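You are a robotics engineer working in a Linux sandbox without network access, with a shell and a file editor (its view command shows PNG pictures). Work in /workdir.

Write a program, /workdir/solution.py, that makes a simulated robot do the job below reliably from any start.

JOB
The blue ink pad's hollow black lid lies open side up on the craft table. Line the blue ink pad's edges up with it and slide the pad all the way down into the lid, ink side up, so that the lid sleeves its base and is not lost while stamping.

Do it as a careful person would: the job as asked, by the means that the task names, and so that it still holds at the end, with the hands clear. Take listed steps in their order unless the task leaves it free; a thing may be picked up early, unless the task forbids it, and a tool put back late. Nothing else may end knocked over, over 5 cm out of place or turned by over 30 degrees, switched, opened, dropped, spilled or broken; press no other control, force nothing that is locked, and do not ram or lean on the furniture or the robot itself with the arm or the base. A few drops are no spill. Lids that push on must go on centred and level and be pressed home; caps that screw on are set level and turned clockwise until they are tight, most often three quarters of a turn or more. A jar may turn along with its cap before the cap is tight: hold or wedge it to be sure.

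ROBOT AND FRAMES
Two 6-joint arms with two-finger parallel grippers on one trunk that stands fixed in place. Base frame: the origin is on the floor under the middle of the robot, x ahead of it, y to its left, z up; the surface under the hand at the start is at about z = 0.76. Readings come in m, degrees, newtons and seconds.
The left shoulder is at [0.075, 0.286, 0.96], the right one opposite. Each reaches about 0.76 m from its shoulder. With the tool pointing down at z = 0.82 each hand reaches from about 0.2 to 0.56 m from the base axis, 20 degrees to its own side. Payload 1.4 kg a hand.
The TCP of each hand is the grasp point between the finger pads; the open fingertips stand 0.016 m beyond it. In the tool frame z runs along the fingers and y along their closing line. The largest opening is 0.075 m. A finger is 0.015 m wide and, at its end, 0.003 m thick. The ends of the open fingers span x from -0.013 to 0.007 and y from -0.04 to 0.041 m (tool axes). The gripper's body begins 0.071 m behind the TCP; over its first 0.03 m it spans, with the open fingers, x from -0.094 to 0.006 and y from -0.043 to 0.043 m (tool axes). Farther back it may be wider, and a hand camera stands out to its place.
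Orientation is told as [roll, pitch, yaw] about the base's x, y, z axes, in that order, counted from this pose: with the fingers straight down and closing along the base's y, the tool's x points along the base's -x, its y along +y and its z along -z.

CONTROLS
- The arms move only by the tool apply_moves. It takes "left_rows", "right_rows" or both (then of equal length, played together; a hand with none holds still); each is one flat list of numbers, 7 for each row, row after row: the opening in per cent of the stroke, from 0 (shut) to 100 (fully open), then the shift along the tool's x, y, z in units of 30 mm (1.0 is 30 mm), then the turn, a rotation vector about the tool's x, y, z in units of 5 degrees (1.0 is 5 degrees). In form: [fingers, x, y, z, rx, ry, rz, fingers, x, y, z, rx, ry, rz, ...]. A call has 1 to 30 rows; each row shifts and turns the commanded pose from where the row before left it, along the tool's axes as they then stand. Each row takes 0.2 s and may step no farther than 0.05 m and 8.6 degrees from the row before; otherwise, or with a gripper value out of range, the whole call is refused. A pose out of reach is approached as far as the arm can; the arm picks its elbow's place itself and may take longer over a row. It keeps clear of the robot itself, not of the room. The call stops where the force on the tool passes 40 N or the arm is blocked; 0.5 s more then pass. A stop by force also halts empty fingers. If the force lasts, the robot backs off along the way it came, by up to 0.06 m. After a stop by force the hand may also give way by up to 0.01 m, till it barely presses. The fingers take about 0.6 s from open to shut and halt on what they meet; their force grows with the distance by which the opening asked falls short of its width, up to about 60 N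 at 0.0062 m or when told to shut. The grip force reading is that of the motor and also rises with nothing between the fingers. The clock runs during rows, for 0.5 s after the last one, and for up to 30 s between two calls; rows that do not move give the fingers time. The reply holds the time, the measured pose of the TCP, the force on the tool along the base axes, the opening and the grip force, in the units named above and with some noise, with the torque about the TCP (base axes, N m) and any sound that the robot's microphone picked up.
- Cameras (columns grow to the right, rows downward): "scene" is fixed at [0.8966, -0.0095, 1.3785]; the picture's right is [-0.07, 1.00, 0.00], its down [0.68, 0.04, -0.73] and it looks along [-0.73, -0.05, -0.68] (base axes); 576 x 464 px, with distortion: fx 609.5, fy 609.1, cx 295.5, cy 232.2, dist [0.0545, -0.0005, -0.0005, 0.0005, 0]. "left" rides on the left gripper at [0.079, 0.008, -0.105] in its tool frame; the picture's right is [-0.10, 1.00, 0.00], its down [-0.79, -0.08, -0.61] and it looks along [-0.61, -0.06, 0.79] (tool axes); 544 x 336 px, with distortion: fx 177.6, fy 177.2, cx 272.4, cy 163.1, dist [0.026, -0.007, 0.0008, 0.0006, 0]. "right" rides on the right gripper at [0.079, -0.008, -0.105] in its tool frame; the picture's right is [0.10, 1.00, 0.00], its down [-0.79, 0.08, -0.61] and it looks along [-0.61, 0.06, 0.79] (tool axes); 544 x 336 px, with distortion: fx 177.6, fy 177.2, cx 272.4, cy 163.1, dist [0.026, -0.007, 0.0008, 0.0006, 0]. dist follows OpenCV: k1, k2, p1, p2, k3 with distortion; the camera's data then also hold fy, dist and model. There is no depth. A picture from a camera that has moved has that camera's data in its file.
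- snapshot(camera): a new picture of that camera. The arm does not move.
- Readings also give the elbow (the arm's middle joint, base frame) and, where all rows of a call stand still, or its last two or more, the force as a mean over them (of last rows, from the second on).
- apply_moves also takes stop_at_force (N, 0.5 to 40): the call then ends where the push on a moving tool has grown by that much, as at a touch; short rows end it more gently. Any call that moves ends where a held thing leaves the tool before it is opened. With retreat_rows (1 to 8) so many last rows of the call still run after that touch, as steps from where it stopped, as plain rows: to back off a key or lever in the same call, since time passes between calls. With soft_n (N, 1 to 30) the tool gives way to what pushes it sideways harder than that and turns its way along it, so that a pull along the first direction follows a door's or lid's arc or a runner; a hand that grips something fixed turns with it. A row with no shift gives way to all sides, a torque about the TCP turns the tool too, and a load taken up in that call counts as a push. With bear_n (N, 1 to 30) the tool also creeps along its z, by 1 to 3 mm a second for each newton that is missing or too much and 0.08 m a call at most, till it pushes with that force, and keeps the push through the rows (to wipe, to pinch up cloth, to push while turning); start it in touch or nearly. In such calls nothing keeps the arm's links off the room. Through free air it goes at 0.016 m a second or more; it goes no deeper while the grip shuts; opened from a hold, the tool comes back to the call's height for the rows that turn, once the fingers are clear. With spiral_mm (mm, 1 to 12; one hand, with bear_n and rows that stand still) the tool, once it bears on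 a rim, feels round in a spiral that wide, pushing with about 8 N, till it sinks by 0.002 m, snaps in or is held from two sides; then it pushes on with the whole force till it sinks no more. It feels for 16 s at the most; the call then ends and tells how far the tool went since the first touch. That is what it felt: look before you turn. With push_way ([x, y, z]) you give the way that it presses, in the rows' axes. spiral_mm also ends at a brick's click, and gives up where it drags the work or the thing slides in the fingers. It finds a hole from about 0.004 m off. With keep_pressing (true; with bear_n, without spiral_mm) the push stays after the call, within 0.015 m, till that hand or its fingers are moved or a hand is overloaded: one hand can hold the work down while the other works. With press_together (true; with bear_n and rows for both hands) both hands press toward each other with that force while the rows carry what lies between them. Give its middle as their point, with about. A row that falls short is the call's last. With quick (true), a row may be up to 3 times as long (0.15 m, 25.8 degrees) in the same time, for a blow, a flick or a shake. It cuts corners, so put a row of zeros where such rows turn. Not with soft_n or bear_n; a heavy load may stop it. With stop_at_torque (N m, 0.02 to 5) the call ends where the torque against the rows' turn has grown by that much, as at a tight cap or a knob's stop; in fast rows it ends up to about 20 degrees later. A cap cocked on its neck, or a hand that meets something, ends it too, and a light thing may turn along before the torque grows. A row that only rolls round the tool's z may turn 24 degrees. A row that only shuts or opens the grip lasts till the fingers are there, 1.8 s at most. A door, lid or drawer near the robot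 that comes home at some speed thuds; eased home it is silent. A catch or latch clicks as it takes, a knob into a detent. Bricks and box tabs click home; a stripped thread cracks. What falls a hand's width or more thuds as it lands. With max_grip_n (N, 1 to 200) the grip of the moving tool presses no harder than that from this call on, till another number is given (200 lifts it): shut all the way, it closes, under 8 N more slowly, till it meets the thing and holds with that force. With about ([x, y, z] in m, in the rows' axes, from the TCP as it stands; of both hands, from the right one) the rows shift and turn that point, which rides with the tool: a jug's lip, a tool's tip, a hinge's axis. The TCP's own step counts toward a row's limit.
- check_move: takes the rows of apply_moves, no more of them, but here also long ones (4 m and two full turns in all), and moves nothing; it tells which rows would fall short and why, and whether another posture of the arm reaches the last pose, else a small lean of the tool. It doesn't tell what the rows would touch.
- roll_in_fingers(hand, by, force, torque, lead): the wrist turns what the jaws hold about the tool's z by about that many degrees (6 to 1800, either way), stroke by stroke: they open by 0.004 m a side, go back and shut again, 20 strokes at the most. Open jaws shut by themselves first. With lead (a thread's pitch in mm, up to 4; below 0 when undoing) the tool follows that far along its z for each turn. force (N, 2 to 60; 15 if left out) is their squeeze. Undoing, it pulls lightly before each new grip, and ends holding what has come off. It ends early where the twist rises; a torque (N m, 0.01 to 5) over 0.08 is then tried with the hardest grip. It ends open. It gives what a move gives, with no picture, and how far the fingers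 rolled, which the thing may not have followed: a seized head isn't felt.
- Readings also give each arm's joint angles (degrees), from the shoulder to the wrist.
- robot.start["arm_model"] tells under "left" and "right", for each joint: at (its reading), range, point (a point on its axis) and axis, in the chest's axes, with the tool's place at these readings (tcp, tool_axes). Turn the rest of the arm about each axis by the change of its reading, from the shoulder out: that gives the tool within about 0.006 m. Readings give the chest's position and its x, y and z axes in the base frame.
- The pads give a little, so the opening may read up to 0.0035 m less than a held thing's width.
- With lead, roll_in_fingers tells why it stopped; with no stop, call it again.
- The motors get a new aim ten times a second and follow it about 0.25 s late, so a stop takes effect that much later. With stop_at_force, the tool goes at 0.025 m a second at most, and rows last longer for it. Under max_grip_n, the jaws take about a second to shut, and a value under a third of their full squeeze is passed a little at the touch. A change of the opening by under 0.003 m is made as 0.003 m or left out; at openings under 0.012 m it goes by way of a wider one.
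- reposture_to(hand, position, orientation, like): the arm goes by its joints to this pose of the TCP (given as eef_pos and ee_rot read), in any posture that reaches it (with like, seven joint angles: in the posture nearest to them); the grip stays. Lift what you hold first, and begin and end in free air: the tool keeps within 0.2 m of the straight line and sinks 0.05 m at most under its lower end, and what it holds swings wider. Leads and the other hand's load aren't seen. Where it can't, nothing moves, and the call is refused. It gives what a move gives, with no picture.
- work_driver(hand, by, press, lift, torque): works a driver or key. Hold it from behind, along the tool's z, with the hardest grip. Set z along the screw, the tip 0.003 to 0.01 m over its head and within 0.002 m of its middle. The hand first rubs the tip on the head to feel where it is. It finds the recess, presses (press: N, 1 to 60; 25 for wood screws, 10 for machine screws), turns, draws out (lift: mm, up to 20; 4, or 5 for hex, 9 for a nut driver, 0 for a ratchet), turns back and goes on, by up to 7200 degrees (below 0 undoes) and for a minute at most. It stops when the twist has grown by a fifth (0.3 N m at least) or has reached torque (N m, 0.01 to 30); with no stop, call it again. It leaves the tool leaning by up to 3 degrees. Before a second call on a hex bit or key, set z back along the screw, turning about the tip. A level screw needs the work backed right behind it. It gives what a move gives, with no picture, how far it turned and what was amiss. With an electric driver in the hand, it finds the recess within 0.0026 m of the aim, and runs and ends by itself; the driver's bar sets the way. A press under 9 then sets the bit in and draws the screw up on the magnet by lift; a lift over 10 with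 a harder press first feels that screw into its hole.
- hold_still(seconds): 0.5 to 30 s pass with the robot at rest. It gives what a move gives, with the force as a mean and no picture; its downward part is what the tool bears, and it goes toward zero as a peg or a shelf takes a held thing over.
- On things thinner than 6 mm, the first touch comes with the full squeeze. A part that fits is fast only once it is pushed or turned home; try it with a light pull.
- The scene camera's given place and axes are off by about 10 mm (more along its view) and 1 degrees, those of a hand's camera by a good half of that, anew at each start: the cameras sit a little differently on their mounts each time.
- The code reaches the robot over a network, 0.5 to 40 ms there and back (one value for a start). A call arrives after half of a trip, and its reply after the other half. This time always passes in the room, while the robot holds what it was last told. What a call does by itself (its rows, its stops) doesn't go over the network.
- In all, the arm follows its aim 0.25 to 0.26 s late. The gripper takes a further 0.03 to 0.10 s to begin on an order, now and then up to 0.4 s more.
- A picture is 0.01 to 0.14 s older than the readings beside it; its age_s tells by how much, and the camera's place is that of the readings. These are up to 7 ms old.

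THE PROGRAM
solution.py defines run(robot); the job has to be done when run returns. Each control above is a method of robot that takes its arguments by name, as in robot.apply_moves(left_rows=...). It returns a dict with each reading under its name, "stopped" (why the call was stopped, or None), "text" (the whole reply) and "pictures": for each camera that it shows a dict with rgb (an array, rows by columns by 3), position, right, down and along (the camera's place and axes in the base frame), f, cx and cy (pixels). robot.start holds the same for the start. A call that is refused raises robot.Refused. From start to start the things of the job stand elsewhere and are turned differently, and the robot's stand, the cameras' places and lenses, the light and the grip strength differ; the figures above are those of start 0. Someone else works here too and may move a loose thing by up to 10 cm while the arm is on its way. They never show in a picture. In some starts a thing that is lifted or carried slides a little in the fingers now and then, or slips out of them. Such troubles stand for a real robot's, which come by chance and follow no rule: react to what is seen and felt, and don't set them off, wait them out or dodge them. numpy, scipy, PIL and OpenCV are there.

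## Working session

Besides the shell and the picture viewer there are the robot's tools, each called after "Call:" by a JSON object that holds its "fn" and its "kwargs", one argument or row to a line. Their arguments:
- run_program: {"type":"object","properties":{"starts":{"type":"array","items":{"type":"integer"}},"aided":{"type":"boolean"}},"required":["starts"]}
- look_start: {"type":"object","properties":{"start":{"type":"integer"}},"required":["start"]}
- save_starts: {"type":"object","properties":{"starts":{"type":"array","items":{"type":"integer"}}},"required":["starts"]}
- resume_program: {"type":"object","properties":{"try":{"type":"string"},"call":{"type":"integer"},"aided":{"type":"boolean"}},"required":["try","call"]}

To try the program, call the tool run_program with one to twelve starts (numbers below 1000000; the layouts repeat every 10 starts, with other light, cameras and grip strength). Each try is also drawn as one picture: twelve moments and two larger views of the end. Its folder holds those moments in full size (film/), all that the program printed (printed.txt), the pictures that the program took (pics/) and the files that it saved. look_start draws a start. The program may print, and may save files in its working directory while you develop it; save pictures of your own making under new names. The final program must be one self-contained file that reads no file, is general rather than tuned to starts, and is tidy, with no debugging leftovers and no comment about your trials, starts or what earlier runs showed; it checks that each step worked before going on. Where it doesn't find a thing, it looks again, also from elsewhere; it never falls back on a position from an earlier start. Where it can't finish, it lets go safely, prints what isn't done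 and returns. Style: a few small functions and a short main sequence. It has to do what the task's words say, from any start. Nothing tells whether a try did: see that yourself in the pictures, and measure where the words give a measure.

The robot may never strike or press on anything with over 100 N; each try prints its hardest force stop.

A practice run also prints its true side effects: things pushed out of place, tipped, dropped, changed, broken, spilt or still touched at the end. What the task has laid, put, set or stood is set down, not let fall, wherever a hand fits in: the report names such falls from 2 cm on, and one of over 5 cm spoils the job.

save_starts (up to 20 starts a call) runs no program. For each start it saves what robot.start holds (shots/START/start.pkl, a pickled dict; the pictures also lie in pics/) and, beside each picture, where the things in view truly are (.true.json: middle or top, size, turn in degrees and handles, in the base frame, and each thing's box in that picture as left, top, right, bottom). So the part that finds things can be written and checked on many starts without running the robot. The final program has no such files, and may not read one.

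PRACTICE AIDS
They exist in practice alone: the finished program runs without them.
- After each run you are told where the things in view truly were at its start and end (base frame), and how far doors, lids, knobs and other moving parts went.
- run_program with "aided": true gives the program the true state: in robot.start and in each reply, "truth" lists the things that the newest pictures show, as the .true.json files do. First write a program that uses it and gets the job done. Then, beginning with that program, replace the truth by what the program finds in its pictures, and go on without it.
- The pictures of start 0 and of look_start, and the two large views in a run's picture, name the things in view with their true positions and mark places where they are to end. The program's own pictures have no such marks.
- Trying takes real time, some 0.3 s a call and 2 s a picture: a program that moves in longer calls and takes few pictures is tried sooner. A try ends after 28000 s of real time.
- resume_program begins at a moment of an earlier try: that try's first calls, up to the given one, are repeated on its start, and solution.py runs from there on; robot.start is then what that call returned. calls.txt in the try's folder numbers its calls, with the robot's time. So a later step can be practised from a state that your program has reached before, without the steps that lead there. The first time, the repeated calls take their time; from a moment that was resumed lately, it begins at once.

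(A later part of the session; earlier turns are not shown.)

View /workdir/v.png

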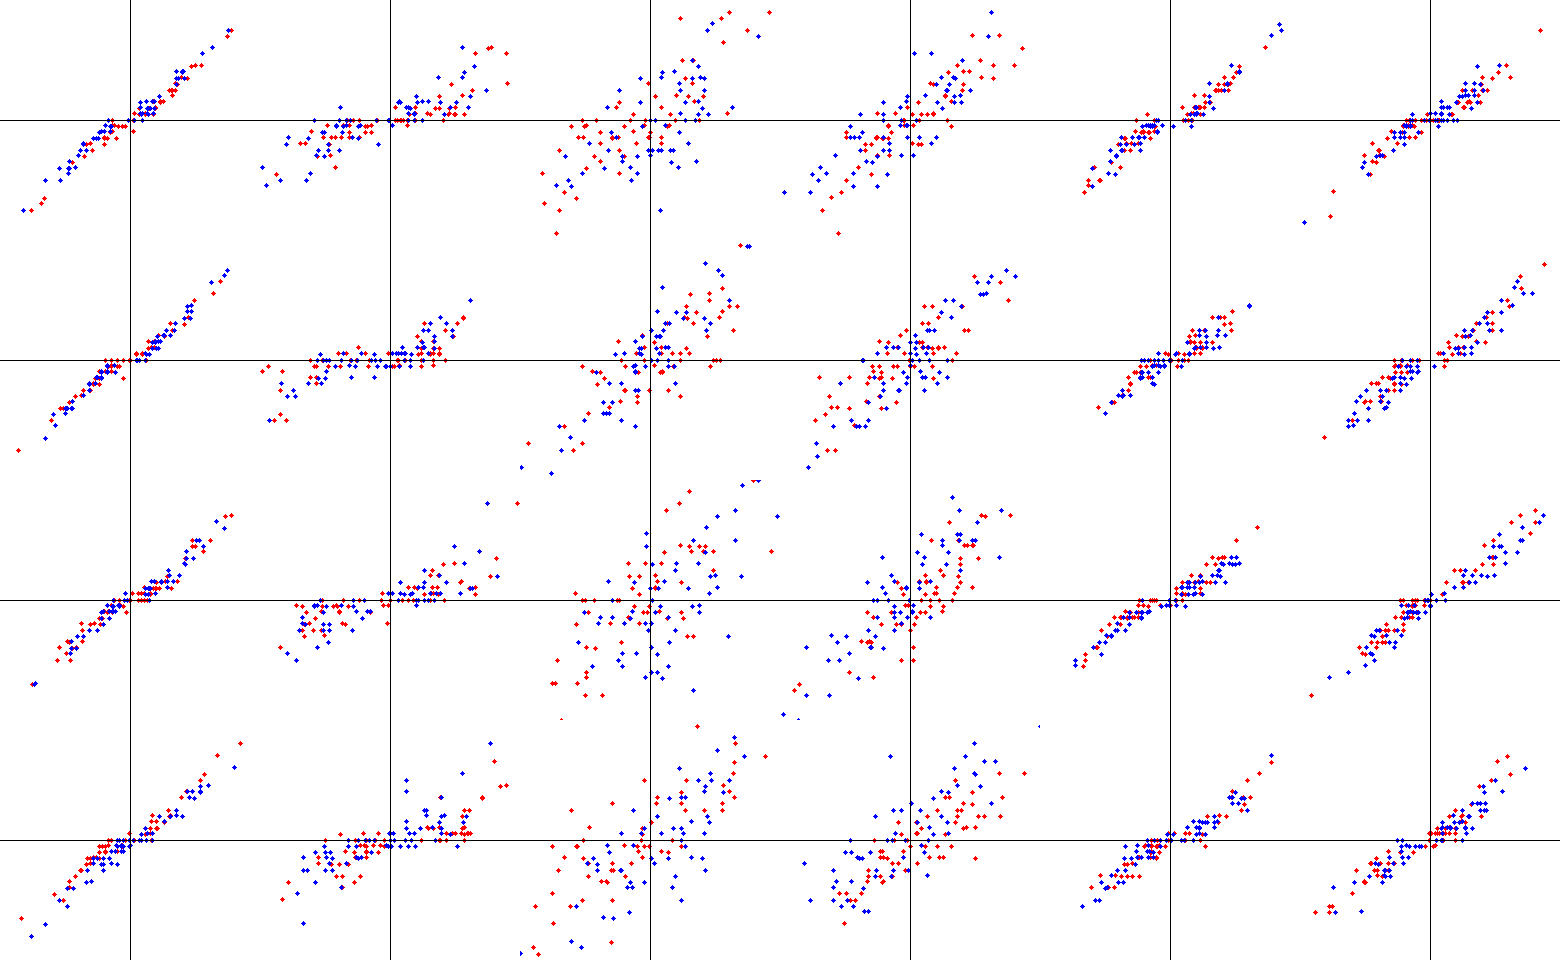

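```bash
cd /workdir && ls dev runs && cat dev/p1_vision.py
```

```text
dev:
build.sh
debug.py
exp1.py
fr.py
kin.py
lg.py
lib0.py
mont.py
ov.py
p1_vision.py
p2_arm.py
p3_job.py
sumry.py
t1.pkl
t1.py
t2.py
t3.py
t4.py
t5.py
t6.py
t7.py
vis.py

runs:
002_start5
003_start6
004_start16
005_start20
005_start26
006_start20
006_start21
006_start23
006_start29
007_start20
007_start21
007_start23
007_start29
008_start20
008_start23
008_start32
"""Seat the blue ink pad in its upturned lid.

The hand camera measures the fingers, the pad and the lid by their outlines.  The pad is
taken by the upper half of its base, dipped into the lid corner first, drawn against the
lid's walls till the edges line up, laid level and let go.

Poses are 4x4 matrices in the frame of the arm's readings.  The frame of a thing has its
origin in the middle of its underside, x along its length and z up.
"""
import cv2
import numpy as np
from scipy.ndimage import map_coordinates
from scipy.spatial.transform import Rotation

inv, norm, rad = np.linalg.inv, np.linalg.norm, np.radians

TABLE = 0.76
BASE = np.array([[-0.053, -0.034, 0.0], [0.053, 0.034, 0.0105]])
FELT = np.array([[-0.050, -0.0308, 0.0105], [0.050, 0.0308, 0.0135]])
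LID = np.array([[-0.0555, -0.0365, 0.0], [0.0555, 0.0365, 0.0104]])
RIM, WALL = LID[1, 2], 0.0014
STROKE, TIP = 0.075, 0.016
# A finger's outline as the hand camera sees it (tool axes, y from the finger's inner face).
FINGER = np.array([[7.1, 14.0, -28.2], [6.9, 7.5, -12.0], [6.4, 2.8, 16.0],
                   [5.6, 0.3, 16.0], [-5.9, -0.1, 14.4], [-36.2, 1.2, -20.5]]) / 1000
FINGER_ROOT = np.array([[8, 32, -62], [-80, 32, -62], [-80, 0, -62]]) / 1000
PALM = np.array([[-0.094, -0.06, -0.1], [0.008, 0.06, -0.06]])
DOWN = np.diag([-1.0, 1.0, -1.0, 1.0])
HALF_TURN = np.diag([-1.0, -1.0, 1.0, 1.0])
BEND, LEAP, SQUEEZE = 42, np.array([30, 20, 0, 20, 20, 20, 90]), 30


class Trouble(Exception):
    """A step did not work out; the job goes on from a fresh look."""


# ---------------------------------------------------------------- geometry

def pose(shift=(0, 0, 0), turn=(0, 0, 0)):
    T = np.eye(4)
    T[:3, :3], T[:3, 3] = Rotation.from_rotvec(turn).as_matrix(), shift
    return T


def between(A, B):
    """Shift and turn (six numbers, in A's axes) that lead from pose A to pose B."""
    D = inv(A) @ B
    return np.r_[D[:3, 3], Rotation.from_matrix(D[:3, :3]).as_rotvec()]


def moved(T, d):
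    return T @ pose(d[:3], d[3:])


def apply(T, points):
    return np.asarray(points) @ T[:3, :3].T + T[:3, 3]


def corners(box):
    return np.array([[x, y, z] for x in box[:, 0] for y in box[:, 1] for z in box[:, 2]])


def level(T):
    """The same place and heading, lying flat on the table."""
    return pose([*T[:2, 3], TABLE], [0, 0, np.arctan2(T[1, 0], T[0, 0])])


def facing(T, like):
    """The same pose of the pad or the lid, with that end ahead which points the way `like` does."""
    return T if T[:3, 0] @ like[:3, 0] > 0 else T @ HALF_TURN


def spread(xy, z, tilt, yaw):
    """How far a pose may be off: millimetres across and up, degrees of tilt and yaw."""
    return np.r_[np.array([xy, xy, z]) / 1000, rad([tilt, tilt, yaw])]


# ---------------------------------------------------------------- seeing

class View:
    """A picture with its camera; `hidden` lists the point clouds that block the view."""

    def __init__(self, picture, mount=np.eye(4)):
        axes = np.array([picture["right"], picture["down"], picture["along"]]).T
        self.pose = pose(picture["position"], Rotation.from_matrix(axes).as_rotvec()) @ mount
        self.eye = self.pose[:3, 3]
        self.picture, self.hidden = picture, []
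        light = (255 * (picture["rgb"] / 255.0) ** 1.6).astype(np.float32)
        self.bright = light[..., :2].mean(axis=2)
        self.not_blue = self.bright - light[..., 2]

    def project(self, points):
        p = (points - self.eye) @ self.pose[:3, :3]
        x, y = (np.clip(p[..., k] / np.maximum(p[..., 2], 1e-3), -2, 2) for k in (0, 1))
        k1, k2, p1, p2, k3 = self.picture["dist"]
        r2 = np.minimum(x * x + y * y, 4)
        gain = 1 + r2 * (k1 + r2 * (k2 + r2 * k3))
        u = x * gain + 2 * p1 * x * y + p2 * (r2 + 2 * x * x)
        v = y * gain + 2 * p2 * x * y + p1 * (r2 + 2 * y * y)
        return np.stack([u * self.picture["f"] + self.picture["cx"],
                         v * self.picture["fy"] + self.picture["cy"]], axis=-1)

    def hide_pad(self, pad):
        self.hidden.append(apply(pad, np.vstack([corners(BASE), corners(FELT)])))

    def clear(self, pixels):
        """Which pixels lie in the picture and beside all that blocks the view."""
        free = ((pixels > 2) & (pixels < np.array(self.bright.shape[::-1]) - 3)).all(axis=-1)
        for cloud in self.hidden:
            hull = cv2.convexHull(self.project(cloud).astype(np.float32))[:, 0].astype(float)
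            side = np.roll(hull, -1, axis=0) - hull
            out = np.c_[side[:, 1], -side[:, 0]] / (norm(side, axis=1)[:, None] + 1e-9)
            free &= (pixels @ out.T - (hull * out).sum(axis=1)).max(axis=-1) > 1.0
        return free


def along_line(a, b, gap):
    """Points on the line from a to b, each with the line's direction."""
    n = max(2, int(norm(b - a) / gap))
    return np.c_[a + np.outer((np.arange(n) + 1) / (n + 1), b - a), np.tile((b - a) / norm(b - a), (n, 1))]


def outline(view, T, points):
    """Points round the silhouette of a convex thing, running clockwise in the picture."""
    ring = points[cv2.convexHull(view.project(apply(T, points)).astype(np.float32), returnPoints=False)[:, 0]]
    return np.vstack([along_line(a, b, 0.0015) for a, b in zip(ring, np.roll(ring, -1, axis=0))])


def lid_edges(view, T):
    return view.bright, outline(view, T, corners(LID))


def pad_edges(view, T):
    return view.not_blue, outline(view, T, corners(FELT)[1::2])


def finger_points(points, width):
    return [(points + [0, width / 2, 0]) * [1, side, 1] for side in (-1, 1)]


def finger_edges(view, T):
    first, second = finger_points(FINGER, STROKE)
    lines = [along_line(a, b, 0.0012) for f in (first, second[::-1]) for a, b in zip(f, f[1:])]
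    return view.bright, np.vstack(lines)


def find_steps(image, pixels, out, reach):
    """Place and height of the steepest rise of the image near each pixel, going outward."""
    way = np.arange(-reach - 2, reach + 2.1, 0.25)
    spots = pixels[:, None] + way[:, None] * out[:, None]
    profile = sum(map_coordinates(image, (spots + k * out[:, None, ::-1] * [1, -1]).T[::-1], order=1,
                                  mode="nearest").T for k in (-0.7, 0, 0.7)) / 3
    rise = (profile[:, 8:] - profile[:, :-8] + profile[:, 6:-2] - profile[:, 2:-6]) / 2
    best = rise[:, 4:-4].argmax(axis=1)
    near = np.take_along_axis(rise, best[:, None] + np.arange(9), axis=1)
    weight = np.maximum(near - 0.6 * near[:, 4:5], 0) + 1e-9
    offset = way[best + 8] + weight @ np.linspace(-1, 1, 9) / weight.sum(axis=1)
    return pixels + offset[:, None] * out, np.where((best > 0) & (best < 8 * reach), near[:, 4], 0)


def match_edges(view, T, edges, reach):
    """Model points, their outward normals, the edge found for each, and how many are in view."""
    image, line = edges(view, T)
    pixels = view.project(apply(T, line[:, :3]))
    ahead = view.project(apply(T, line[:, :3] + 1e-4 * line[:, 3:])) - pixels
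    out = ahead[:, ::-1] * [1, -1] / (norm(ahead, axis=1)[:, None] + 1e-12)
    found, rise = find_steps(image, pixels, out, reach)
    shown = view.clear(pixels)
    good = shown & view.clear(found) & (rise > max(4, 0.2 * np.percentile(rise, 90)))
    return line[good, :3], out[good], found[good], shown.sum()


def fit(view, edges, guess, doubt, reach=4):
    """The pose that lays the edges on the picture, how many points agree, and their share."""
    T = guess
    for r in [r for r in (20, 14, 10, 7, 5, 4, 3) if r <= reach] + [2, 2]:
        points, out, found, shown = match_edges(view, T, edges, r)

        def miss(T):
            return ((view.project(apply(T, points)) - found) * out).sum(axis=1)

        for _ in range(3):
            error = miss(T)
            J = np.stack([(miss(moved(T, 1e-5 * e)) - error) / 1e-5 for e in np.eye(6)], axis=1)
            scale = max(0.4, r / 4)
            weight = 0.4 / (scale ** 2 + error ** 2)
            H = J.T @ (J * weight[:, None]) + np.diag(doubt ** -2.0)
            T = moved(T, -np.linalg.solve(H, J.T @ (weight * error) + between(guess, T) / doubt ** 2))
    agree = int((abs(miss(T)) < 0.7).sum())
    return T, agree, agree / max(1, shown)


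def top_view(view, image, height, cell):
    """The picture laid onto a level plane: its values, where they are valid, and their places."""
    x, y = np.meshgrid(np.arange(0.15, 0.85, cell), np.arange(-0.5, 0.5, cell))
    places = np.stack([x, y, np.full_like(x, height)], axis=-1)
    pixels = view.project(places)
    flat = cv2.remap(image, pixels.astype(np.float32), None, cv2.INTER_LINEAR)
    return flat, view.clear(pixels).astype(np.float32), places


def rectangles(view, image, box, cell=0.003):
    """Level poses where the image is low inside the box and high on all its sides, best first."""
    flat, valid, places = top_view(view, image, TABLE + 0.008, cell)
    x, y = np.meshgrid(*[np.arange(-28, 29) * cell] * 2)

    def mean(region):
        kernel = (region / region.sum()).astype(np.float32)
        seen = cv2.filter2D(valid, -1, kernel)
        return np.where(seen > 0.3, cv2.filter2D(flat * valid, -1, kernel) / np.maximum(seen, 0.3), np.nan)

    yaws, scores = rad(np.arange(0, 180, 7.5)), []
    for yaw in yaws:
        u, v = x * np.cos(yaw) + y * np.sin(yaw), y * np.cos(yaw) - x * np.sin(yaw)
        beyond = np.maximum(abs(u) - box[1, 0], abs(v) - box[1, 1])
        sides = [(s * w - half == beyond) for w, half in zip((u, v), box[1]) for s in (-1, 1)]
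        steps = [mean(side & (beyond > 0) & (beyond < 0.012)) - mean(side & (beyond < 0) & (beyond > -0.012))
                 for side in sides]
        scores.append(np.sort(np.nan_to_num(steps), axis=0).transpose(1, 2, 0) @ [0.4, 0.4, 0.1, 0.1])
    best, turn = np.max(scores, axis=0), np.argmax(scores, axis=0)
    peaks = np.argwhere((best == cv2.dilate(best, np.ones((15, 15)))) & (best > 0.5 * best.max()) & (best > 0.1))
    peaks = sorted(map(tuple, peaks), key=lambda p: -best[p])[:4]
    return [pose([*places[p][:2], TABLE], [0, 0, yaws[turn[p]]]) for p in peaks]


def track(view, edges, guess, doubt):
    """The pose of a thing that should lie near `guess`, or None."""
    fits = []
    for reach in (4, 10, 20):
        fits.append(fit(view, edges, guess, doubt, reach))
        if fits[-1][2] > 0.85:
            break
    T, agree, share = max(fits, key=lambda result: result[2])
    return T if agree > 40 and share > 0.6 else None


def search(view, edges):
    """The pose of the pad or the lid, wherever it is in the view, or None."""
    blue = np.clip(-view.not_blue / (view.bright + 8), 0, 1)
    inked = edges is pad_edges
    guesses = rectangles(view, -blue, FELT) if inked else rectangles(view, np.log(view.bright + 8) + 2 * blue, LID)
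    best, most = None, 140
    for guess in guesses:
        T, agree, share = fit(view, edges, guess, spread(20, 10, 2, 10), reach=14)
        face = view.project(apply(T, corners(FELT)[1::2] * [0.5, 0.5, 1]))
        colour = [view.picture["rgb"][int(v), int(u)] + 10.0 for u, v in face[view.clear(face)]]
        if agree > most and share > 0.65 and colour:
            red, green, blue = np.median(colour, axis=0)
            if (blue > 1.4 * red) == inked and red < 1.4 * green:
                best, most = T, agree
    return best
```

```bash
cd /workdir && cat dev/p2_arm.py
```

```text
# ---------------------------------------------------------------- moving

class Hand:
    """One arm with its gripper and its camera."""

    def __init__(self, robot, side):
        self.robot, self.side = robot, side
        self.model = {key: np.array(value, float) for key, value in robot.start["arm_model"][side].items()}
        self.chest = np.eye(4)
        self.chest[:3, :3], self.chest[:3, 3] = np.transpose(robot.start["chest axes"]), robot.start["chest position"]
        self.shoulder = apply(self.chest, self.model["point"][0])
        self.home = pose([0.28, np.sign(self.shoulder[1]) * 0.40, 0.98]) @ DOWN
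        self.opening, self.mount, self.mount_share = 100, np.eye(4), 0
        self.read(robot.start)

    def read(self, reply):
        turn = Rotation.from_euler("xyz", reply[self.side + "_ee_rot"], degrees=True).as_rotvec()
        self.tcp = pose(reply[self.side + "_eef_pos"], turn) @ DOWN
        self.joints = np.array(reply[self.side + "_joint angles"])
        self.width = reply[self.side + "_gripper_width"]

    def chain(self, joints):
        """The tool's pose at these joint angles, and its motion (in its axes) per degree of each."""
        T, axes, points = self.chest, [], []
        for axis, point, change in zip(self.model["axis"], self.model["point"], joints - self.model["at"]):
            axes.append(T[:3, :3] @ axis)
            points.append(apply(T, point))
            turn = pose(point, axis * rad(change))
            T = T @ turn @ pose(-point)
        T = T @ pose(self.model["tcp"], Rotation.from_matrix(self.model["tool_axes"].T).as_rotvec())
        return T, rad(np.hstack([np.cross(axes, T[:3, 3] - points) @ T[:3, :3], axes @ T[:3, :3]]).T)

    def reaches(self, target, bend=BEND):
        """Whether the arm gets there with its elbow still bent and no joint at its end."""
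        joints = np.array([0.0, 50, 0, 70, 60, 90, 0])
        for _ in range(12):
            T, J = self.chain(joints)
            error = between(T, target)
            if norm(error) < 1e-3:
                low, high = self.model["range"].T
                inside = abs((joints - (low + high) / 2 + 180) % 360 - 180) <= np.maximum((high - low) / 2 - 4, 1e-3)
                return inside.all() and joints[3] > bend
            change = np.linalg.lstsq(J, error, rcond=1e-6)[0]
            joints = joints + np.clip(change, -LEAP, LEAP)
        return False

    def play(self, rows, **options):
        reply = self.robot.apply_moves(**{self.side + "_rows": np.ravel(rows).tolist()}, **options)
        self.read(reply)
        if reply["stopped"]:
            raise Trouble(f"the {self.side} arm was stopped: {reply['stopped']}")

    def shift(self, d, step):
        count = int(np.ceil(max(norm(d[:3]) / step, norm(d[3:]) / (4 * step), 1)))
        d = d / count
        rows = [[self.opening, *(d[:3] @ pose(turn=k * d[3:])[:3, :3] / 0.03), *(d[3:] / rad(5))] for k in range(count)]
        for first in range(0, count, 30):
            self.play(rows[first:first + 30])

    def go(self, target, within=0.01, step=0.02):
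        """Move straight to the pose, and make up for the joints' lag till the readings are that near."""
        for _ in range(8):
            self.shift(between(self.tcp, target), step)
            error = between(self.tcp, target)
            if norm(error[:3]) < within and norm(error[3:]) < 0.005 + 3 * within:
                return
        if norm(error[:3]) > within + 0.01:
            raise Trouble(f"the {self.side} hand did not get to its place")

    def grip(self, opening):
        self.opening = opening
        self.play([[opening, 0, 0, 0, 0, 0, 0]] * 3, max_grip_n=SQUEEZE)

    def rise(self, height):
        if self.tcp[2, 3] < TABLE + height - 0.01:
            self.go(pose([0, 0, TABLE + height - self.tcp[2, 3]]) @ self.tcp)

    def park(self):
        if norm(between(self.tcp, self.home)[:3]) > 0.03:
            self.rise(0.1)
            self.go(self.home, within=0.03, step=0.03)

    def look(self):
        view = View(self.robot.snapshot(camera=self.side)["pictures"][self.side], self.mount)
        parts = finger_points(np.vstack([FINGER, FINGER_ROOT]), self.width) + [corners(PALM)]
        view.hidden = [apply(self.tcp, part) for part in parts]
        return view

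    def calibrate(self):
        """Find out from the open fingers how the camera sits on the hand, keeping the clearest result."""
        view = View(self.robot.snapshot(camera=self.side)["pictures"][self.side])
        for reach in (20, 14, 7):
            fingers, _, share = fit(view, finger_edges, self.tcp, spread(5, 5, 0.6, 0.6), reach)
            if share > max(0.65, self.mount_share) and norm(between(self.tcp, fingers)[3:]) < rad(3):
                self.mount, self.mount_share = inv(view.pose) @ self.tcp @ inv(fingers) @ view.pose, share
```

```bash
cd /workdir && cat dev/p3_job.py
```

```text
# ---------------------------------------------------------------- planning

HOLD, DIP, INSET, PITCH = 0.005, 0.0035, 0.0035, rad(3)


def grasp(tilt, shift=0.0, height=HOLD):
    """The tool's pose in the frame of the pad, fingertips on the upper half of its base."""
    tips = pose([shift, 0, height + 0.005 * abs(np.sin(tilt))])
    return tips @ DOWN @ pose(turn=[0, tilt, 0]) @ pose([0, 0, -TIP])


def dipped(side, lean, pitch, gaps, depth):
    """The pad's pose in the frame of the lid, its low corner `gaps` from the walls and `depth` under the rim."""
    spot = (LID[1, :2] - WALL - gaps) * [-1, side]
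    return pose([*spot, RIM - depth], [-side * lean, -pitch, 0]) @ pose(BASE[1] * [1, -side, 0])


def way_in(hand, lid, tool):
    """Which long edge goes in first, how far it leans, and how far the lid must come to be in reach."""
    side = np.sign(apply(inv(lid), hand.shoulder)[1])
    for lean in rad(np.arange(5, 26, 2)):
        if hand.reaches(lid @ dipped(side, lean, PITCH, INSET, -0.008) @ tool):
            for drag in np.arange(0, 0.12, 0.006):
                if hand.reaches(lid @ dipped(side, 0, 0, np.array([0, -drag]), HOLD) @ tool):
                    return side, lean, drag
            break
    return None


def best_tilt(hand, pad, lid):
    """The least cost of doing the job with this hand, and the tilt of the tool that gives it."""
    def cost(tilt):
        way = hand.reaches(pad @ grasp(tilt)) and way_in(hand, lid, grasp(tilt))
        return way[2] + 0.04 * abs(tilt) if way else np.inf

    return min((cost(tilt), tilt) for tilt in rad(np.arange(-30, 31, 10)))


def finger_room(pad, lid):
    """Where along the pad, and how high, the open fingers can stand clear of the lid; or None."""
    x, y = np.meshgrid([-0.009, 0, 0.009], [-0.042, -0.038, -0.034, 0.034, 0.038, 0.042])
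    for height in HOLD + np.array([0, 0.001, 0.002]):
        for shift in (0, 0.012, -0.012, 0.024, -0.024, 0.036, -0.036):
            tips = apply(inv(lid) @ pad, np.c_[x.ravel() + shift, y.ravel(), np.full(x.size, height)])
            if not ((abs(tips[:, :2]) < LID[1, :2]).all(axis=1) & (tips[:, 2] < RIM + 0.001)).any():
                return shift, height
    return None


def overlap(pad, lid):
    """Whether the pad covers a part of the lid or nearly touches it."""
    return all((abs(apply(inv(B), A[:3, 3])[:2]) < LID[1, :2] + abs((inv(B) @ A)[:2, :2]) @ LID[1, :2] + 0.01).all()
               for A, B in ((pad, lid), (lid, pad)))


def inside(pad, lid, height):
    """Whether the pad lies level between the lid's walls, its underside below `height`."""
    under = apply(inv(lid) @ pad, corners(BASE)[::2])
    return (abs(under[:, :2]) < LID[1, :2] + 0.0005).all() and under[:, 2].mean() < height and np.ptp(under[:, 2]) < 0.005


# ---------------------------------------------------------------- the job

class Job:
    """What is known of the pad and the lid, and the steps that bring them together."""

    def __init__(self, robot):
        self.robot = robot
        self.hands = [Hand(robot, side) for side in ("left", "right")]
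        self.hand = self.pad = self.lid = self.held = self.spot = None
        self.tilt = self.side = self.lean = self.pitch = 0

    def views(self):
        """Pictures of the table, from ever more places."""
        if self.hand:
            yield self.hand.look()
        for hand in self.hands:
            hand.park()
        yield View(self.robot.snapshot(camera="scene")["pictures"]["scene"])
        for x, y in ((0.40, 0.05), (0.33, 0.16), (0.46, 0.16)):
            for hand in self.hands:
                hand.go(pose([x, y * np.sign(hand.shoulder[1]), TABLE + 0.17]) @ DOWN)
                view = hand.look()
                hand.park()
                yield view

    def find(self):
        """Rough places of the pad and the lid."""
        pad = lid = None
        for view in self.views():
            pad = search(view, pad_edges) if pad is None else pad
            lid = search(view, lid_edges) if lid is None else lid
            if pad is not None and lid is None and self.lid is not None and overlap(pad, self.lid):
                lid = self.lid
            if pad is not None and lid is not None:
                break
        if pad is None:
            raise Trouble("the pad is nowhere to be seen")
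        self.pad, self.lid = level(pad), level(pad if lid is None else lid)

    def choose(self):
        """The hand, the end of the pad that lies ahead and the tilt that suit the job best."""
        ways = [(hand, end, facing(self.lid, end)) for hand in self.hands for end in (self.pad, self.pad @ HALF_TURN)]
        (cost, tilt), way = min(((best_tilt(*way), way) for way in ways), key=lambda choice: choice[0])
        if cost == np.inf:
            raise Trouble("the pad or the lid is out of reach")
        (self.hand, self.pad, self.lid), self.tilt = way, tilt
        for hand in self.hands:
            if hand is not self.hand or hand.tcp[:3, 0] @ self.pad[:3, 0] > 0:
                hand.park()

    def inspect(self):
        """Measure the pad, and the lid if it is under it, from close above."""
        hand = self.hand
        for place, height in ((self.pad, 0.06), (self.pad, 0.04), (self.spot, 0.04), (self.pad, 0.10)):
            if hand.mount_share < 0.8 and place is not None:
                hand.go(pose([0, 0, height]) @ facing(place, self.pad) @ grasp(self.tilt))
                hand.calibrate()
        if not hand.mount_share:
            raise Trouble("the fingers cannot be made out")
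        hand.go(pose([0, 0, 0.06]) @ self.pad @ grasp(self.tilt))
        view = hand.look()
        pad = track(view, pad_edges, self.pad, spread(20, 15, 5, 5))
        if pad is None:
            raise Trouble("the pad is not where it was")
        view.hide_pad(pad)
        lid = pad @ inv(self.pad) @ self.lid
        if overlap(self.pad, self.lid):
            lid = track(view, lid_edges, self.lid, spread(15, 10, 4, 5))
        self.pad, self.lid = pad, lid
        if lid is None:
            raise Trouble("the lid is not where it was")

    def take(self):
        """Grip the pad by its base and lift it just over the height of the rim."""
        hand, room = self.hand, finger_room(self.pad, self.lid)
        if room is None:
            raise Trouble("the lid is in the way of the fingers")
        tool = grasp(best_tilt(hand, self.pad, self.lid)[1], *room)
        for height, within in ((0.035, 0.005), (0.02, 0.003), (0.011, 0.002), (0.005, 0.0015), (0.0015, 0.0015), (0, 0.0012)):
            hand.go(self.pad @ pose([0, 0, height]) @ tool, within, step=0.006)
            pad = track(hand.look(), pad_edges, self.pad, spread(3, 3, 0.7, 1))
            if pad is None:
                raise Trouble("the pad is not where it was")
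            self.pad = pad
        if not overlap(self.pad, self.lid):
            self.spot = self.pad
        hand.grip(0)
        if abs(hand.width - 2 * BASE[1, 1]) > 0.003:
            raise Trouble("the fingers did not close on the pad's base")
        self.held = inv(hand.tcp) @ self.pad
        hand.go(pose([0, 0, 0.02]) @ hand.tcp, 0.003, step=0.006)

    def carry(self, gaps, depth, within):
        place = dipped(self.side, self.lean, self.pitch, np.array(gaps), depth)
        self.hand.go(self.lid @ place @ inv(self.held), within, step=0.006)

    def watch(self, doubt):
        """Measure the pad in the hand and the lid anew; whether the lid is still where it was."""
        view, tcp = self.hand.look(), self.hand.tcp
        pad = track(view, pad_edges, tcp @ self.held, np.r_[0.003, 0.0007, 0.0015, rad([0.3, 2, 0.4])])
        if pad is None or self.hand.width < 2 * BASE[1, 1] - 0.004:
            raise Trouble("the pad slipped in the fingers")
        self.pad, self.held = pad, inv(tcp) @ pad
        view.hide_pad(pad)
        lid = track(view, lid_edges, self.lid, doubt)
        stayed = lid is not None
        if not stayed:
            lid = search(view, lid_edges)
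        if lid is None:
            raise Trouble("the lid is not to be seen")
        self.lid = facing(lid, self.lid)
        return stayed

    def plan(self):
        way = way_in(self.hand, self.lid, inv(self.held))
        if way is None:
            raise Trouble("the lid is out of reach with this grip")
        self.side, self.lean, self.pitch = *way[:2], PITCH

    def dip(self):
        """Bring the pad over the lid from the side and lower one corner into it."""
        stages = ((-0.055, -0.011, 0.003), (-0.025, -0.008, 0.002), (-0.006, -0.006, 0.002),
                  (INSET, -0.003, 0.0015), (INSET, 0.0005, 0.0015), (INSET, DIP, 0.0012))
        for _ in range(3):
            self.plan()
            self.lean = self.pitch = 0
            self.carry([INSET, -0.085], -0.012, 0.004)
            if not self.watch(spread(15, 8, 2, 4)):
                continue
            self.plan()
            for across, depth, within in stages:
                self.carry([INSET, across], depth, within)
                if not self.watch(spread(2, 1, 0.3, 0.7)):
                    break
            else:
                return
        raise Trouble("the lid does not stay in its place")

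    def corner(self):
        """The gaps between the pad's low corner and the lid's two walls there, and the corner's depth."""
        corner = apply(inv(self.lid) @ self.hand.tcp @ self.held, BASE[1] * [-1, self.side, 0])
        return LID[1, :2] - WALL - corner[:2] * [-1, self.side], RIM - corner[2]

    def draw(self, gaps, depth):
        """Draw the dipped corner along in small steps; where it passes a wall, the lid comes with it."""
        start = self.corner()[0]
        for step in np.linspace(start, gaps, 2 + int(norm(gaps - start) / 0.003))[1:]:
            self.carry(step, depth, 0.0015)
        self.lid = self.lid @ pose([*np.minimum(self.corner()[0], 0) * [1, -self.side], 0])
        if not self.watch(spread(2, 0.7, 0.25, 1)):
            raise Trouble("the lid got away from the pad")

    def line_up(self):
        """Lay the pad's edges against the lid's walls, one after the other, and bring it level between them."""
        pushes = 0
        while self.lean > 0:
            (along, across), lean = self.corner()[0], max(0, self.lean - rad(2.6))
            pushes = pushes + 1 if max(along, across) > 0.0012 else 0
            if pushes > 5:
                raise Trouble("the edges do not line up")
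            if across > 0.0012:
                gaps = [max(along, 0), -0.0015]
            elif along > 0.0012:
                gaps = [-0.002, 0]
            elif self.pitch > 0:
                gaps, self.pitch = [-0.0007, -0.0007], 0
            elif self.hand.reaches(self.lid @ dipped(self.side, lean, 0, 0, DIP) @ inv(self.held), BEND - 6):
                gaps, self.lean = [0.0007, -0.001], lean
            else:
                gaps = [0.0007, -0.006]
            self.draw(np.array(gaps), DIP)

    def sink(self):
        """Slide the pad down till the fingertips are at the rim, and let it settle."""
        room = apply(inv(self.held), [[-0.006, 0, TIP], [0.006, 0, TIP]])[:, 2].min()
        self.draw(np.clip(self.corner()[0], 0, 0.002), room)
        if not inside(self.pad, self.lid, RIM - 0.002):
            raise Trouble("the pad is not between the lid's walls")
        self.let_go()

    def let_go(self):
        self.held = None
        self.hand.grip(100)
        self.hand.rise(0.08)

    def back_off(self):
        """Put the pad back on the table if it is still held, and get the hand clear."""
        hand = self.hand
        if self.held is not None and hand.width > 2 * BASE[1, 1] - 0.004:
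            for place in (pose([0, 0, 0.02]) @ hand.tcp, *(self.spot @ pose([0, 0, z]) @ inv(self.held) for z in (0.022, 0))):
                hand.go(place, 0.003, step=0.006)
        if hand:
            self.let_go()


def run(robot):
    job = Job(robot)
    for _ in range(12):
        try:
            job.find()
            job.choose()
            job.inspect()
            if inside(job.pad, job.lid, WALL + 0.002):
                job.hand.park()
                print("The pad is seated in its lid.")
                return
            job.take()
            job.dip()
            job.line_up()
            job.sink()
        except Trouble as trouble:
            print(f"Starting over: {trouble}.")
            job.back_off()
    print("Not done: the pad is not seated in its lid.")
```

```bash
cd /workdir && cat dev/debug.py dev/lg.py dev/ov.py dev/sumry.py dev/build.sh dev/fr.py dev/exp1.py
```

```text
# ================================================================ DEBUG (development builds only)
import pickle, time
import io, builtins
LOG = io.StringIO()
def print(*a):
    line = ' '.join(map(str, a)); LOG.write(line + '\n')
    if line.startswith(('Start', 'Not', 'The')): builtins.print(line)
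np.set_printoptions(suppress=True, linewidth=200)
def show(d): return f'{(d[:3]*1000).round(1)} {np.degrees(d[3:]).round(1)}'
def showT(T): return show(between(np.eye(4), T))
DBG = dict(n=0, fits=[], hand=None)
class Spy:
    def __init__(s, robot): s.robot, s.start, s.Refused, s.n = robot, robot.start, robot.Refused, 0
    def __getattr__(s, name):
        def call(**kw):
            r = getattr(s.robot, name)(**kw); s.n += 1; DBG['n'] = s.n
            if name == 'snapshot':
                t = {t['name']: t for t in r.get('truth', [])}
                print(f'  #{s.n} snap {kw["camera"]}', *[f'{k}: {t[k]["centre"]} yaw {t[k]["yaw"]} tilt {t[k]["tilt"]} z {t[k]["foot_top_z"]}' for k in ('ink pad', 'ink pad lid') if k in t])
            else:
                DBG['r'] = r
                for k in r:
                    if 'reach' in k or 'sound' in k or 'hear' in k: print('  !!', k, r[k])
            return r
        return call
_fit, _go, _grip, _run, _way_in = fit, Hand.go, Hand.grip, run, way_in
def fit(view, edges, guess, doubt, reach=4):
    T, a, s = _fit(view, edges, guess, doubt, reach)
    print(f'    fit {edges.__name__} r{reach} n {a} share {s:.2f} moved {show(between(guess, T))}')
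    DBG['fits'].append(dict(n=DBG['n'], picture=view.picture, pose=view.pose, hidden=list(view.hidden), edges=edges.__name__, guess=guess, T=T, doubt=doubt, reach=reach, agree=a, share=s))
    return T, a, s
def go(self, target, *a, **k):
    n = DBG['n']
    try: _go(self, target, *a, **k)
    finally:
        r = DBG['r']
        print(f'#{DBG["n"]} t {r["time"]} go {self.side} {target[:3,3].round(4)} x{DBG["n"]-n} err {show(between(target, self.tcp))} F {r[self.side+"_force"]} w {self.width} elbow {self.joints[3]}')
def grip(self, o):
    _grip(self, o); print('grip', o, self.width, DBG['r'][self.side + '_finger_force'])
Hand.go, Hand.grip = go, grip
_watch, _inside, _choose = Job.watch, inside, Job.choose
def watch(self, doubt):
    r = _watch(self, doubt); g, d = self.corner()
    print(f'  # watch {r} gaps {(g*1000).round(1)} depth {d*1000:.1f} lean {np.degrees(self.lean):.1f} pad in lid {show(between(self.lid, self.pad))} tool in pad {show(between(DOWN, inv(self.held)))}')
    return r
def inside(pad, lid, h):
    r = _inside(pad, lid, h); print('inside', r, show(between(lid, pad)), 't', DBG['r']['time']); return r
def choose(self):
    _choose(self); print('choose', self.hand.side, showT(self.pad), showT(self.lid), np.degrees(self.tilt))
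Job.watch, Job.choose = watch, choose
def run(robot):
    try: _run(Spy(robot))
    finally:
        pickle.dump(DBG['fits'], open('fits.pkl', 'wb'))
        open('log.txt', 'w').write(LOG.getvalue())
"""compact log: lg.py run [from] [to]"""
import sys,re,numpy as np
L=open(f'/workdir/runs/{sys.argv[1]}/log.txt').read().splitlines();a=int(sys.argv[2]) if len(sys.argv)>2 else 0;b=int(sys.argv[3]) if len(sys.argv)>3 else 1e9
n=0;tr=''
for l in L:
    m=re.match(r' *#(\d+)',l)
    if m:n=int(m[1])
    if not a<=n<=b:continue
    if ' snap ' in l:
        q=re.findall(r'\[([-\d., ]+)\] yaw ([-\d.]+) tilt (\d+) z \[([\d.]+)',l);tr=''
        if len(q)==2:
            p,d=[np.array(eval(x[0])) for x in q];y=np.radians(float(q[1][1])+180);r=(p-d)*1000
            tr=f'TRUE d({r[0]*np.cos(y)+r[1]*np.sin(y):.0f},{-r[0]*np.sin(y)+r[1]*np.cos(y):.0f}) low {float(q[0][3])*1000-760:.0f} t{q[0][2]} dy{float(q[0][1])-float(q[1][1]):.0f} lid{(d[:2]*1000).round().astype(int)}'
    elif '# watch' in l: print(n,re.sub(r' +',' ',l[10:]).replace('[ ','[').replace('pad in lid','P').replace('tool in pad','H')[:150],tr)
    elif l.startswith('#'):
        if '-g' in sys.argv: print(re.sub(r' +',' ',l))
    elif l.startswith('    fit'):
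        if '-f' in sys.argv: print(n,re.sub(r' +',' ',l))
    else: print(n,l[:160],tr if l.startswith('inside') else '')
"""usage: ov.py run call[,call..] [scale] -> ../v.png"""
import sys,pickle
for f in('p1_vision.py',):exec(open('/workdir/dev/'+f).read())
def mk(f):
    v=View(f['picture']);v.pose=f['pose'];v.eye=v.pose[:3,3];v.hidden=f['hidden'];return v
def overlay(fs,S=3,crop=True):
    im=cv2.resize(fs[0]['picture']['rgb'][...,::-1],None,fx=S,fy=S,interpolation=cv2.INTER_CUBIC);allp=[]
    im=(255*(im/255.)**0.75).astype(np.uint8)
    for f in {f['edges']:f for f in fs}.values():
        v=mk(f);E=globals()[f['edges']]
        for image,line in [E(v,f['T'])]:
            px=v.project(apply(f['T'],line[:,:3]));sh=v.clear(px);allp.append(px)
            for p,k in zip(px,sh): cv2.circle(im,tuple(((p+.5)*S*16-8).astype(int)),12,(0,0,255) if k else (160,160,0),-1,cv2.LINE_AA,4)
        pts,out,found,sh=match_edges(v,f['T'],E,2)
        e=((v.project(apply(f['T'],pts))-found)*out).sum(1)
        for p in found[abs(e)<.7]: cv2.circle(im,tuple(((p+.5)*S*16-8).astype(int)),12,(0,255,0),-1,cv2.LINE_AA,4)
    if crop:
        c=np.vstack(allp).mean(0);h,w=fs[0]['picture']['rgb'].shape[:2]
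        x=int(np.clip(c[0]-125,0,w-250));y=int(np.clip(c[1]-105,0,h-210));im=im[y*S:(y+210)*S,x*S:(x+250)*S].copy()
    cv2.putText(im,str(fs[0]['n']),(5,20),0,.7,(0,0,255),2);return im
if __name__=='__main__':
    F=pickle.load(open(f'/workdir/runs/{sys.argv[1]}/fits.pkl','rb'));S=int(sys.argv[3]) if len(sys.argv)>3 else 3
    ims=[overlay([f for f in F if f['n']==int(n)],S,len(sys.argv)<5) for n in sys.argv[2].split(',')]
    cols=min(len(ims),2 if S>2 or len(sys.argv)>4 else 3)
    while len(ims)%cols:ims.append(ims[0]*0)
    cv2.imwrite('/workdir/v.png',np.vstack([np.hstack(ims[k:k+cols]) for k in range(0,len(ims),cols)]))
import sys,glob,re
for d in sorted(glob.glob(f'/workdir/runs/{sys.argv[1]}_*')):
    L=open(d+'/log.txt').read().splitlines()
    print('==',d.split('/')[-1])
    last=[l for l in L if 'snap' in l]
    for l in L:
        if not(l.startswith('#') or l.startswith('  #') or l.startswith('    fit')): print('   ',l[:170])
    if last:print('   ',last[-1][:190])
#!/bin/bash
cd /workdir/dev
if [ "$1" = final ]; then cat p1_vision.py p2_arm.py p3_job.py > ../solution.py; else cat p1_vision.py p2_arm.py p3_job.py debug.py $1 > ../solution.py; fi
python3 -c "import ast;ast.parse(open('../solution.py').read())"
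import pickle,numpy as np,cv2
np.set_printoptions(suppress=True,linewidth=220,precision=2)
from scipy.optimize import minimize
rows=[]
for s in(20,23,32):
  for side,m,ch,rec in pickle.load(open(f'runs/008_start{s}/fr.pkl','rb')):
    C=np.array([r[0] for r in rec]);M=np.array([r[1] for r in rec]);o=f'{s} {side} q {M[0]}\n';ims=[]
    for j in(0,1,3,4,5,6):
        off=C[:,j]-M[:,j];dm=np.diff(M[:,j]);dc=np.diff(C[:,j]);off1=off[1:]
        up=(dm>0.15)&(dc>0);dn=(dm<-0.15)&(dc<0)
        o+=f'   j{j}: width {np.median(off1[up])-np.median(off1[dn]):.2f} sd {off1[up].std():.2f} {off1[dn].std():.2f} full range {np.ptp(off):.2f}'
        k=np.arange(len(dm))<64
        o+=f' | fast {np.median(off1[up&k])-np.median(off1[dn&k]):.2f} sd {off1[up&k].std():.2f} slow {np.median(off1[up&~k])-np.median(off1[dn&~k]):.2f} sd {off1[up&~k].std():.2f}\n'
        im=np.full((240,260,3),255,np.uint8);pre=C[1:,j]-M[:-1,j];c0=np.median(off)
        for a,b,kk in zip(pre-c0,dm,k): cv2.circle(im,(int(130+a*60),int(120-b*60)),2,(0,0,255) if kk else (255,0,0),-1)
        cv2.line(im,(0,120),(260,120),(0,0,0));cv2.line(im,(130,0),(130,240),(0,0,0));ims.append(im)
    rows.append(np.hstack(ims));print(o)
cv2.imwrite('v.png',np.vstack(rows[:4]))


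def run(robot):
    rng = np.random.default_rng(int(robot.start['left_eef_pos'][0]*1e4)); out = []
    hands = [Hand(robot, s) for s in ('left', 'right')]
    for h in hands: h.park()
    for h, P in zip(hands, (pose([0.52, 0.07, 0.83], [0, 0, rad(75)]) @ DOWN, pose([0.53, -0.02, 0.83], [0, 0, rad(75)]) @ DOWN @ pose(turn=[0, rad(-25), 0]))):
        h.go(P, 0.003)
        q0 = h.joints.copy(); q = q0.copy(); dirs = np.ones(7); rec = []
        for k in range(130):
            flip = rng.random(7) < np.where((q - q0) * dirs > 1.5, 0.6, 0.12)
            dirs = np.where(flip, -dirs, dirs)
            dq = dirs * np.where(flip, rng.uniform(0.3, 2.0, 7), rng.choice([0, .1, .2, .3, .5, .8], 7)); dq[2] = 0
            d = between(h.chain(q)[0], h.chain(q + dq)[0]); q = q + dq
            h.shift(d, 0.05 if k < 65 else 0.002)
            rec.append((q.copy(), h.joints.copy(), h.tcp.copy()))
        out.append((h.side, h.model, h.chest, rec)); h.park()
    import pickle; pickle.dump(out, open('fr.pkl', 'wb'))
```

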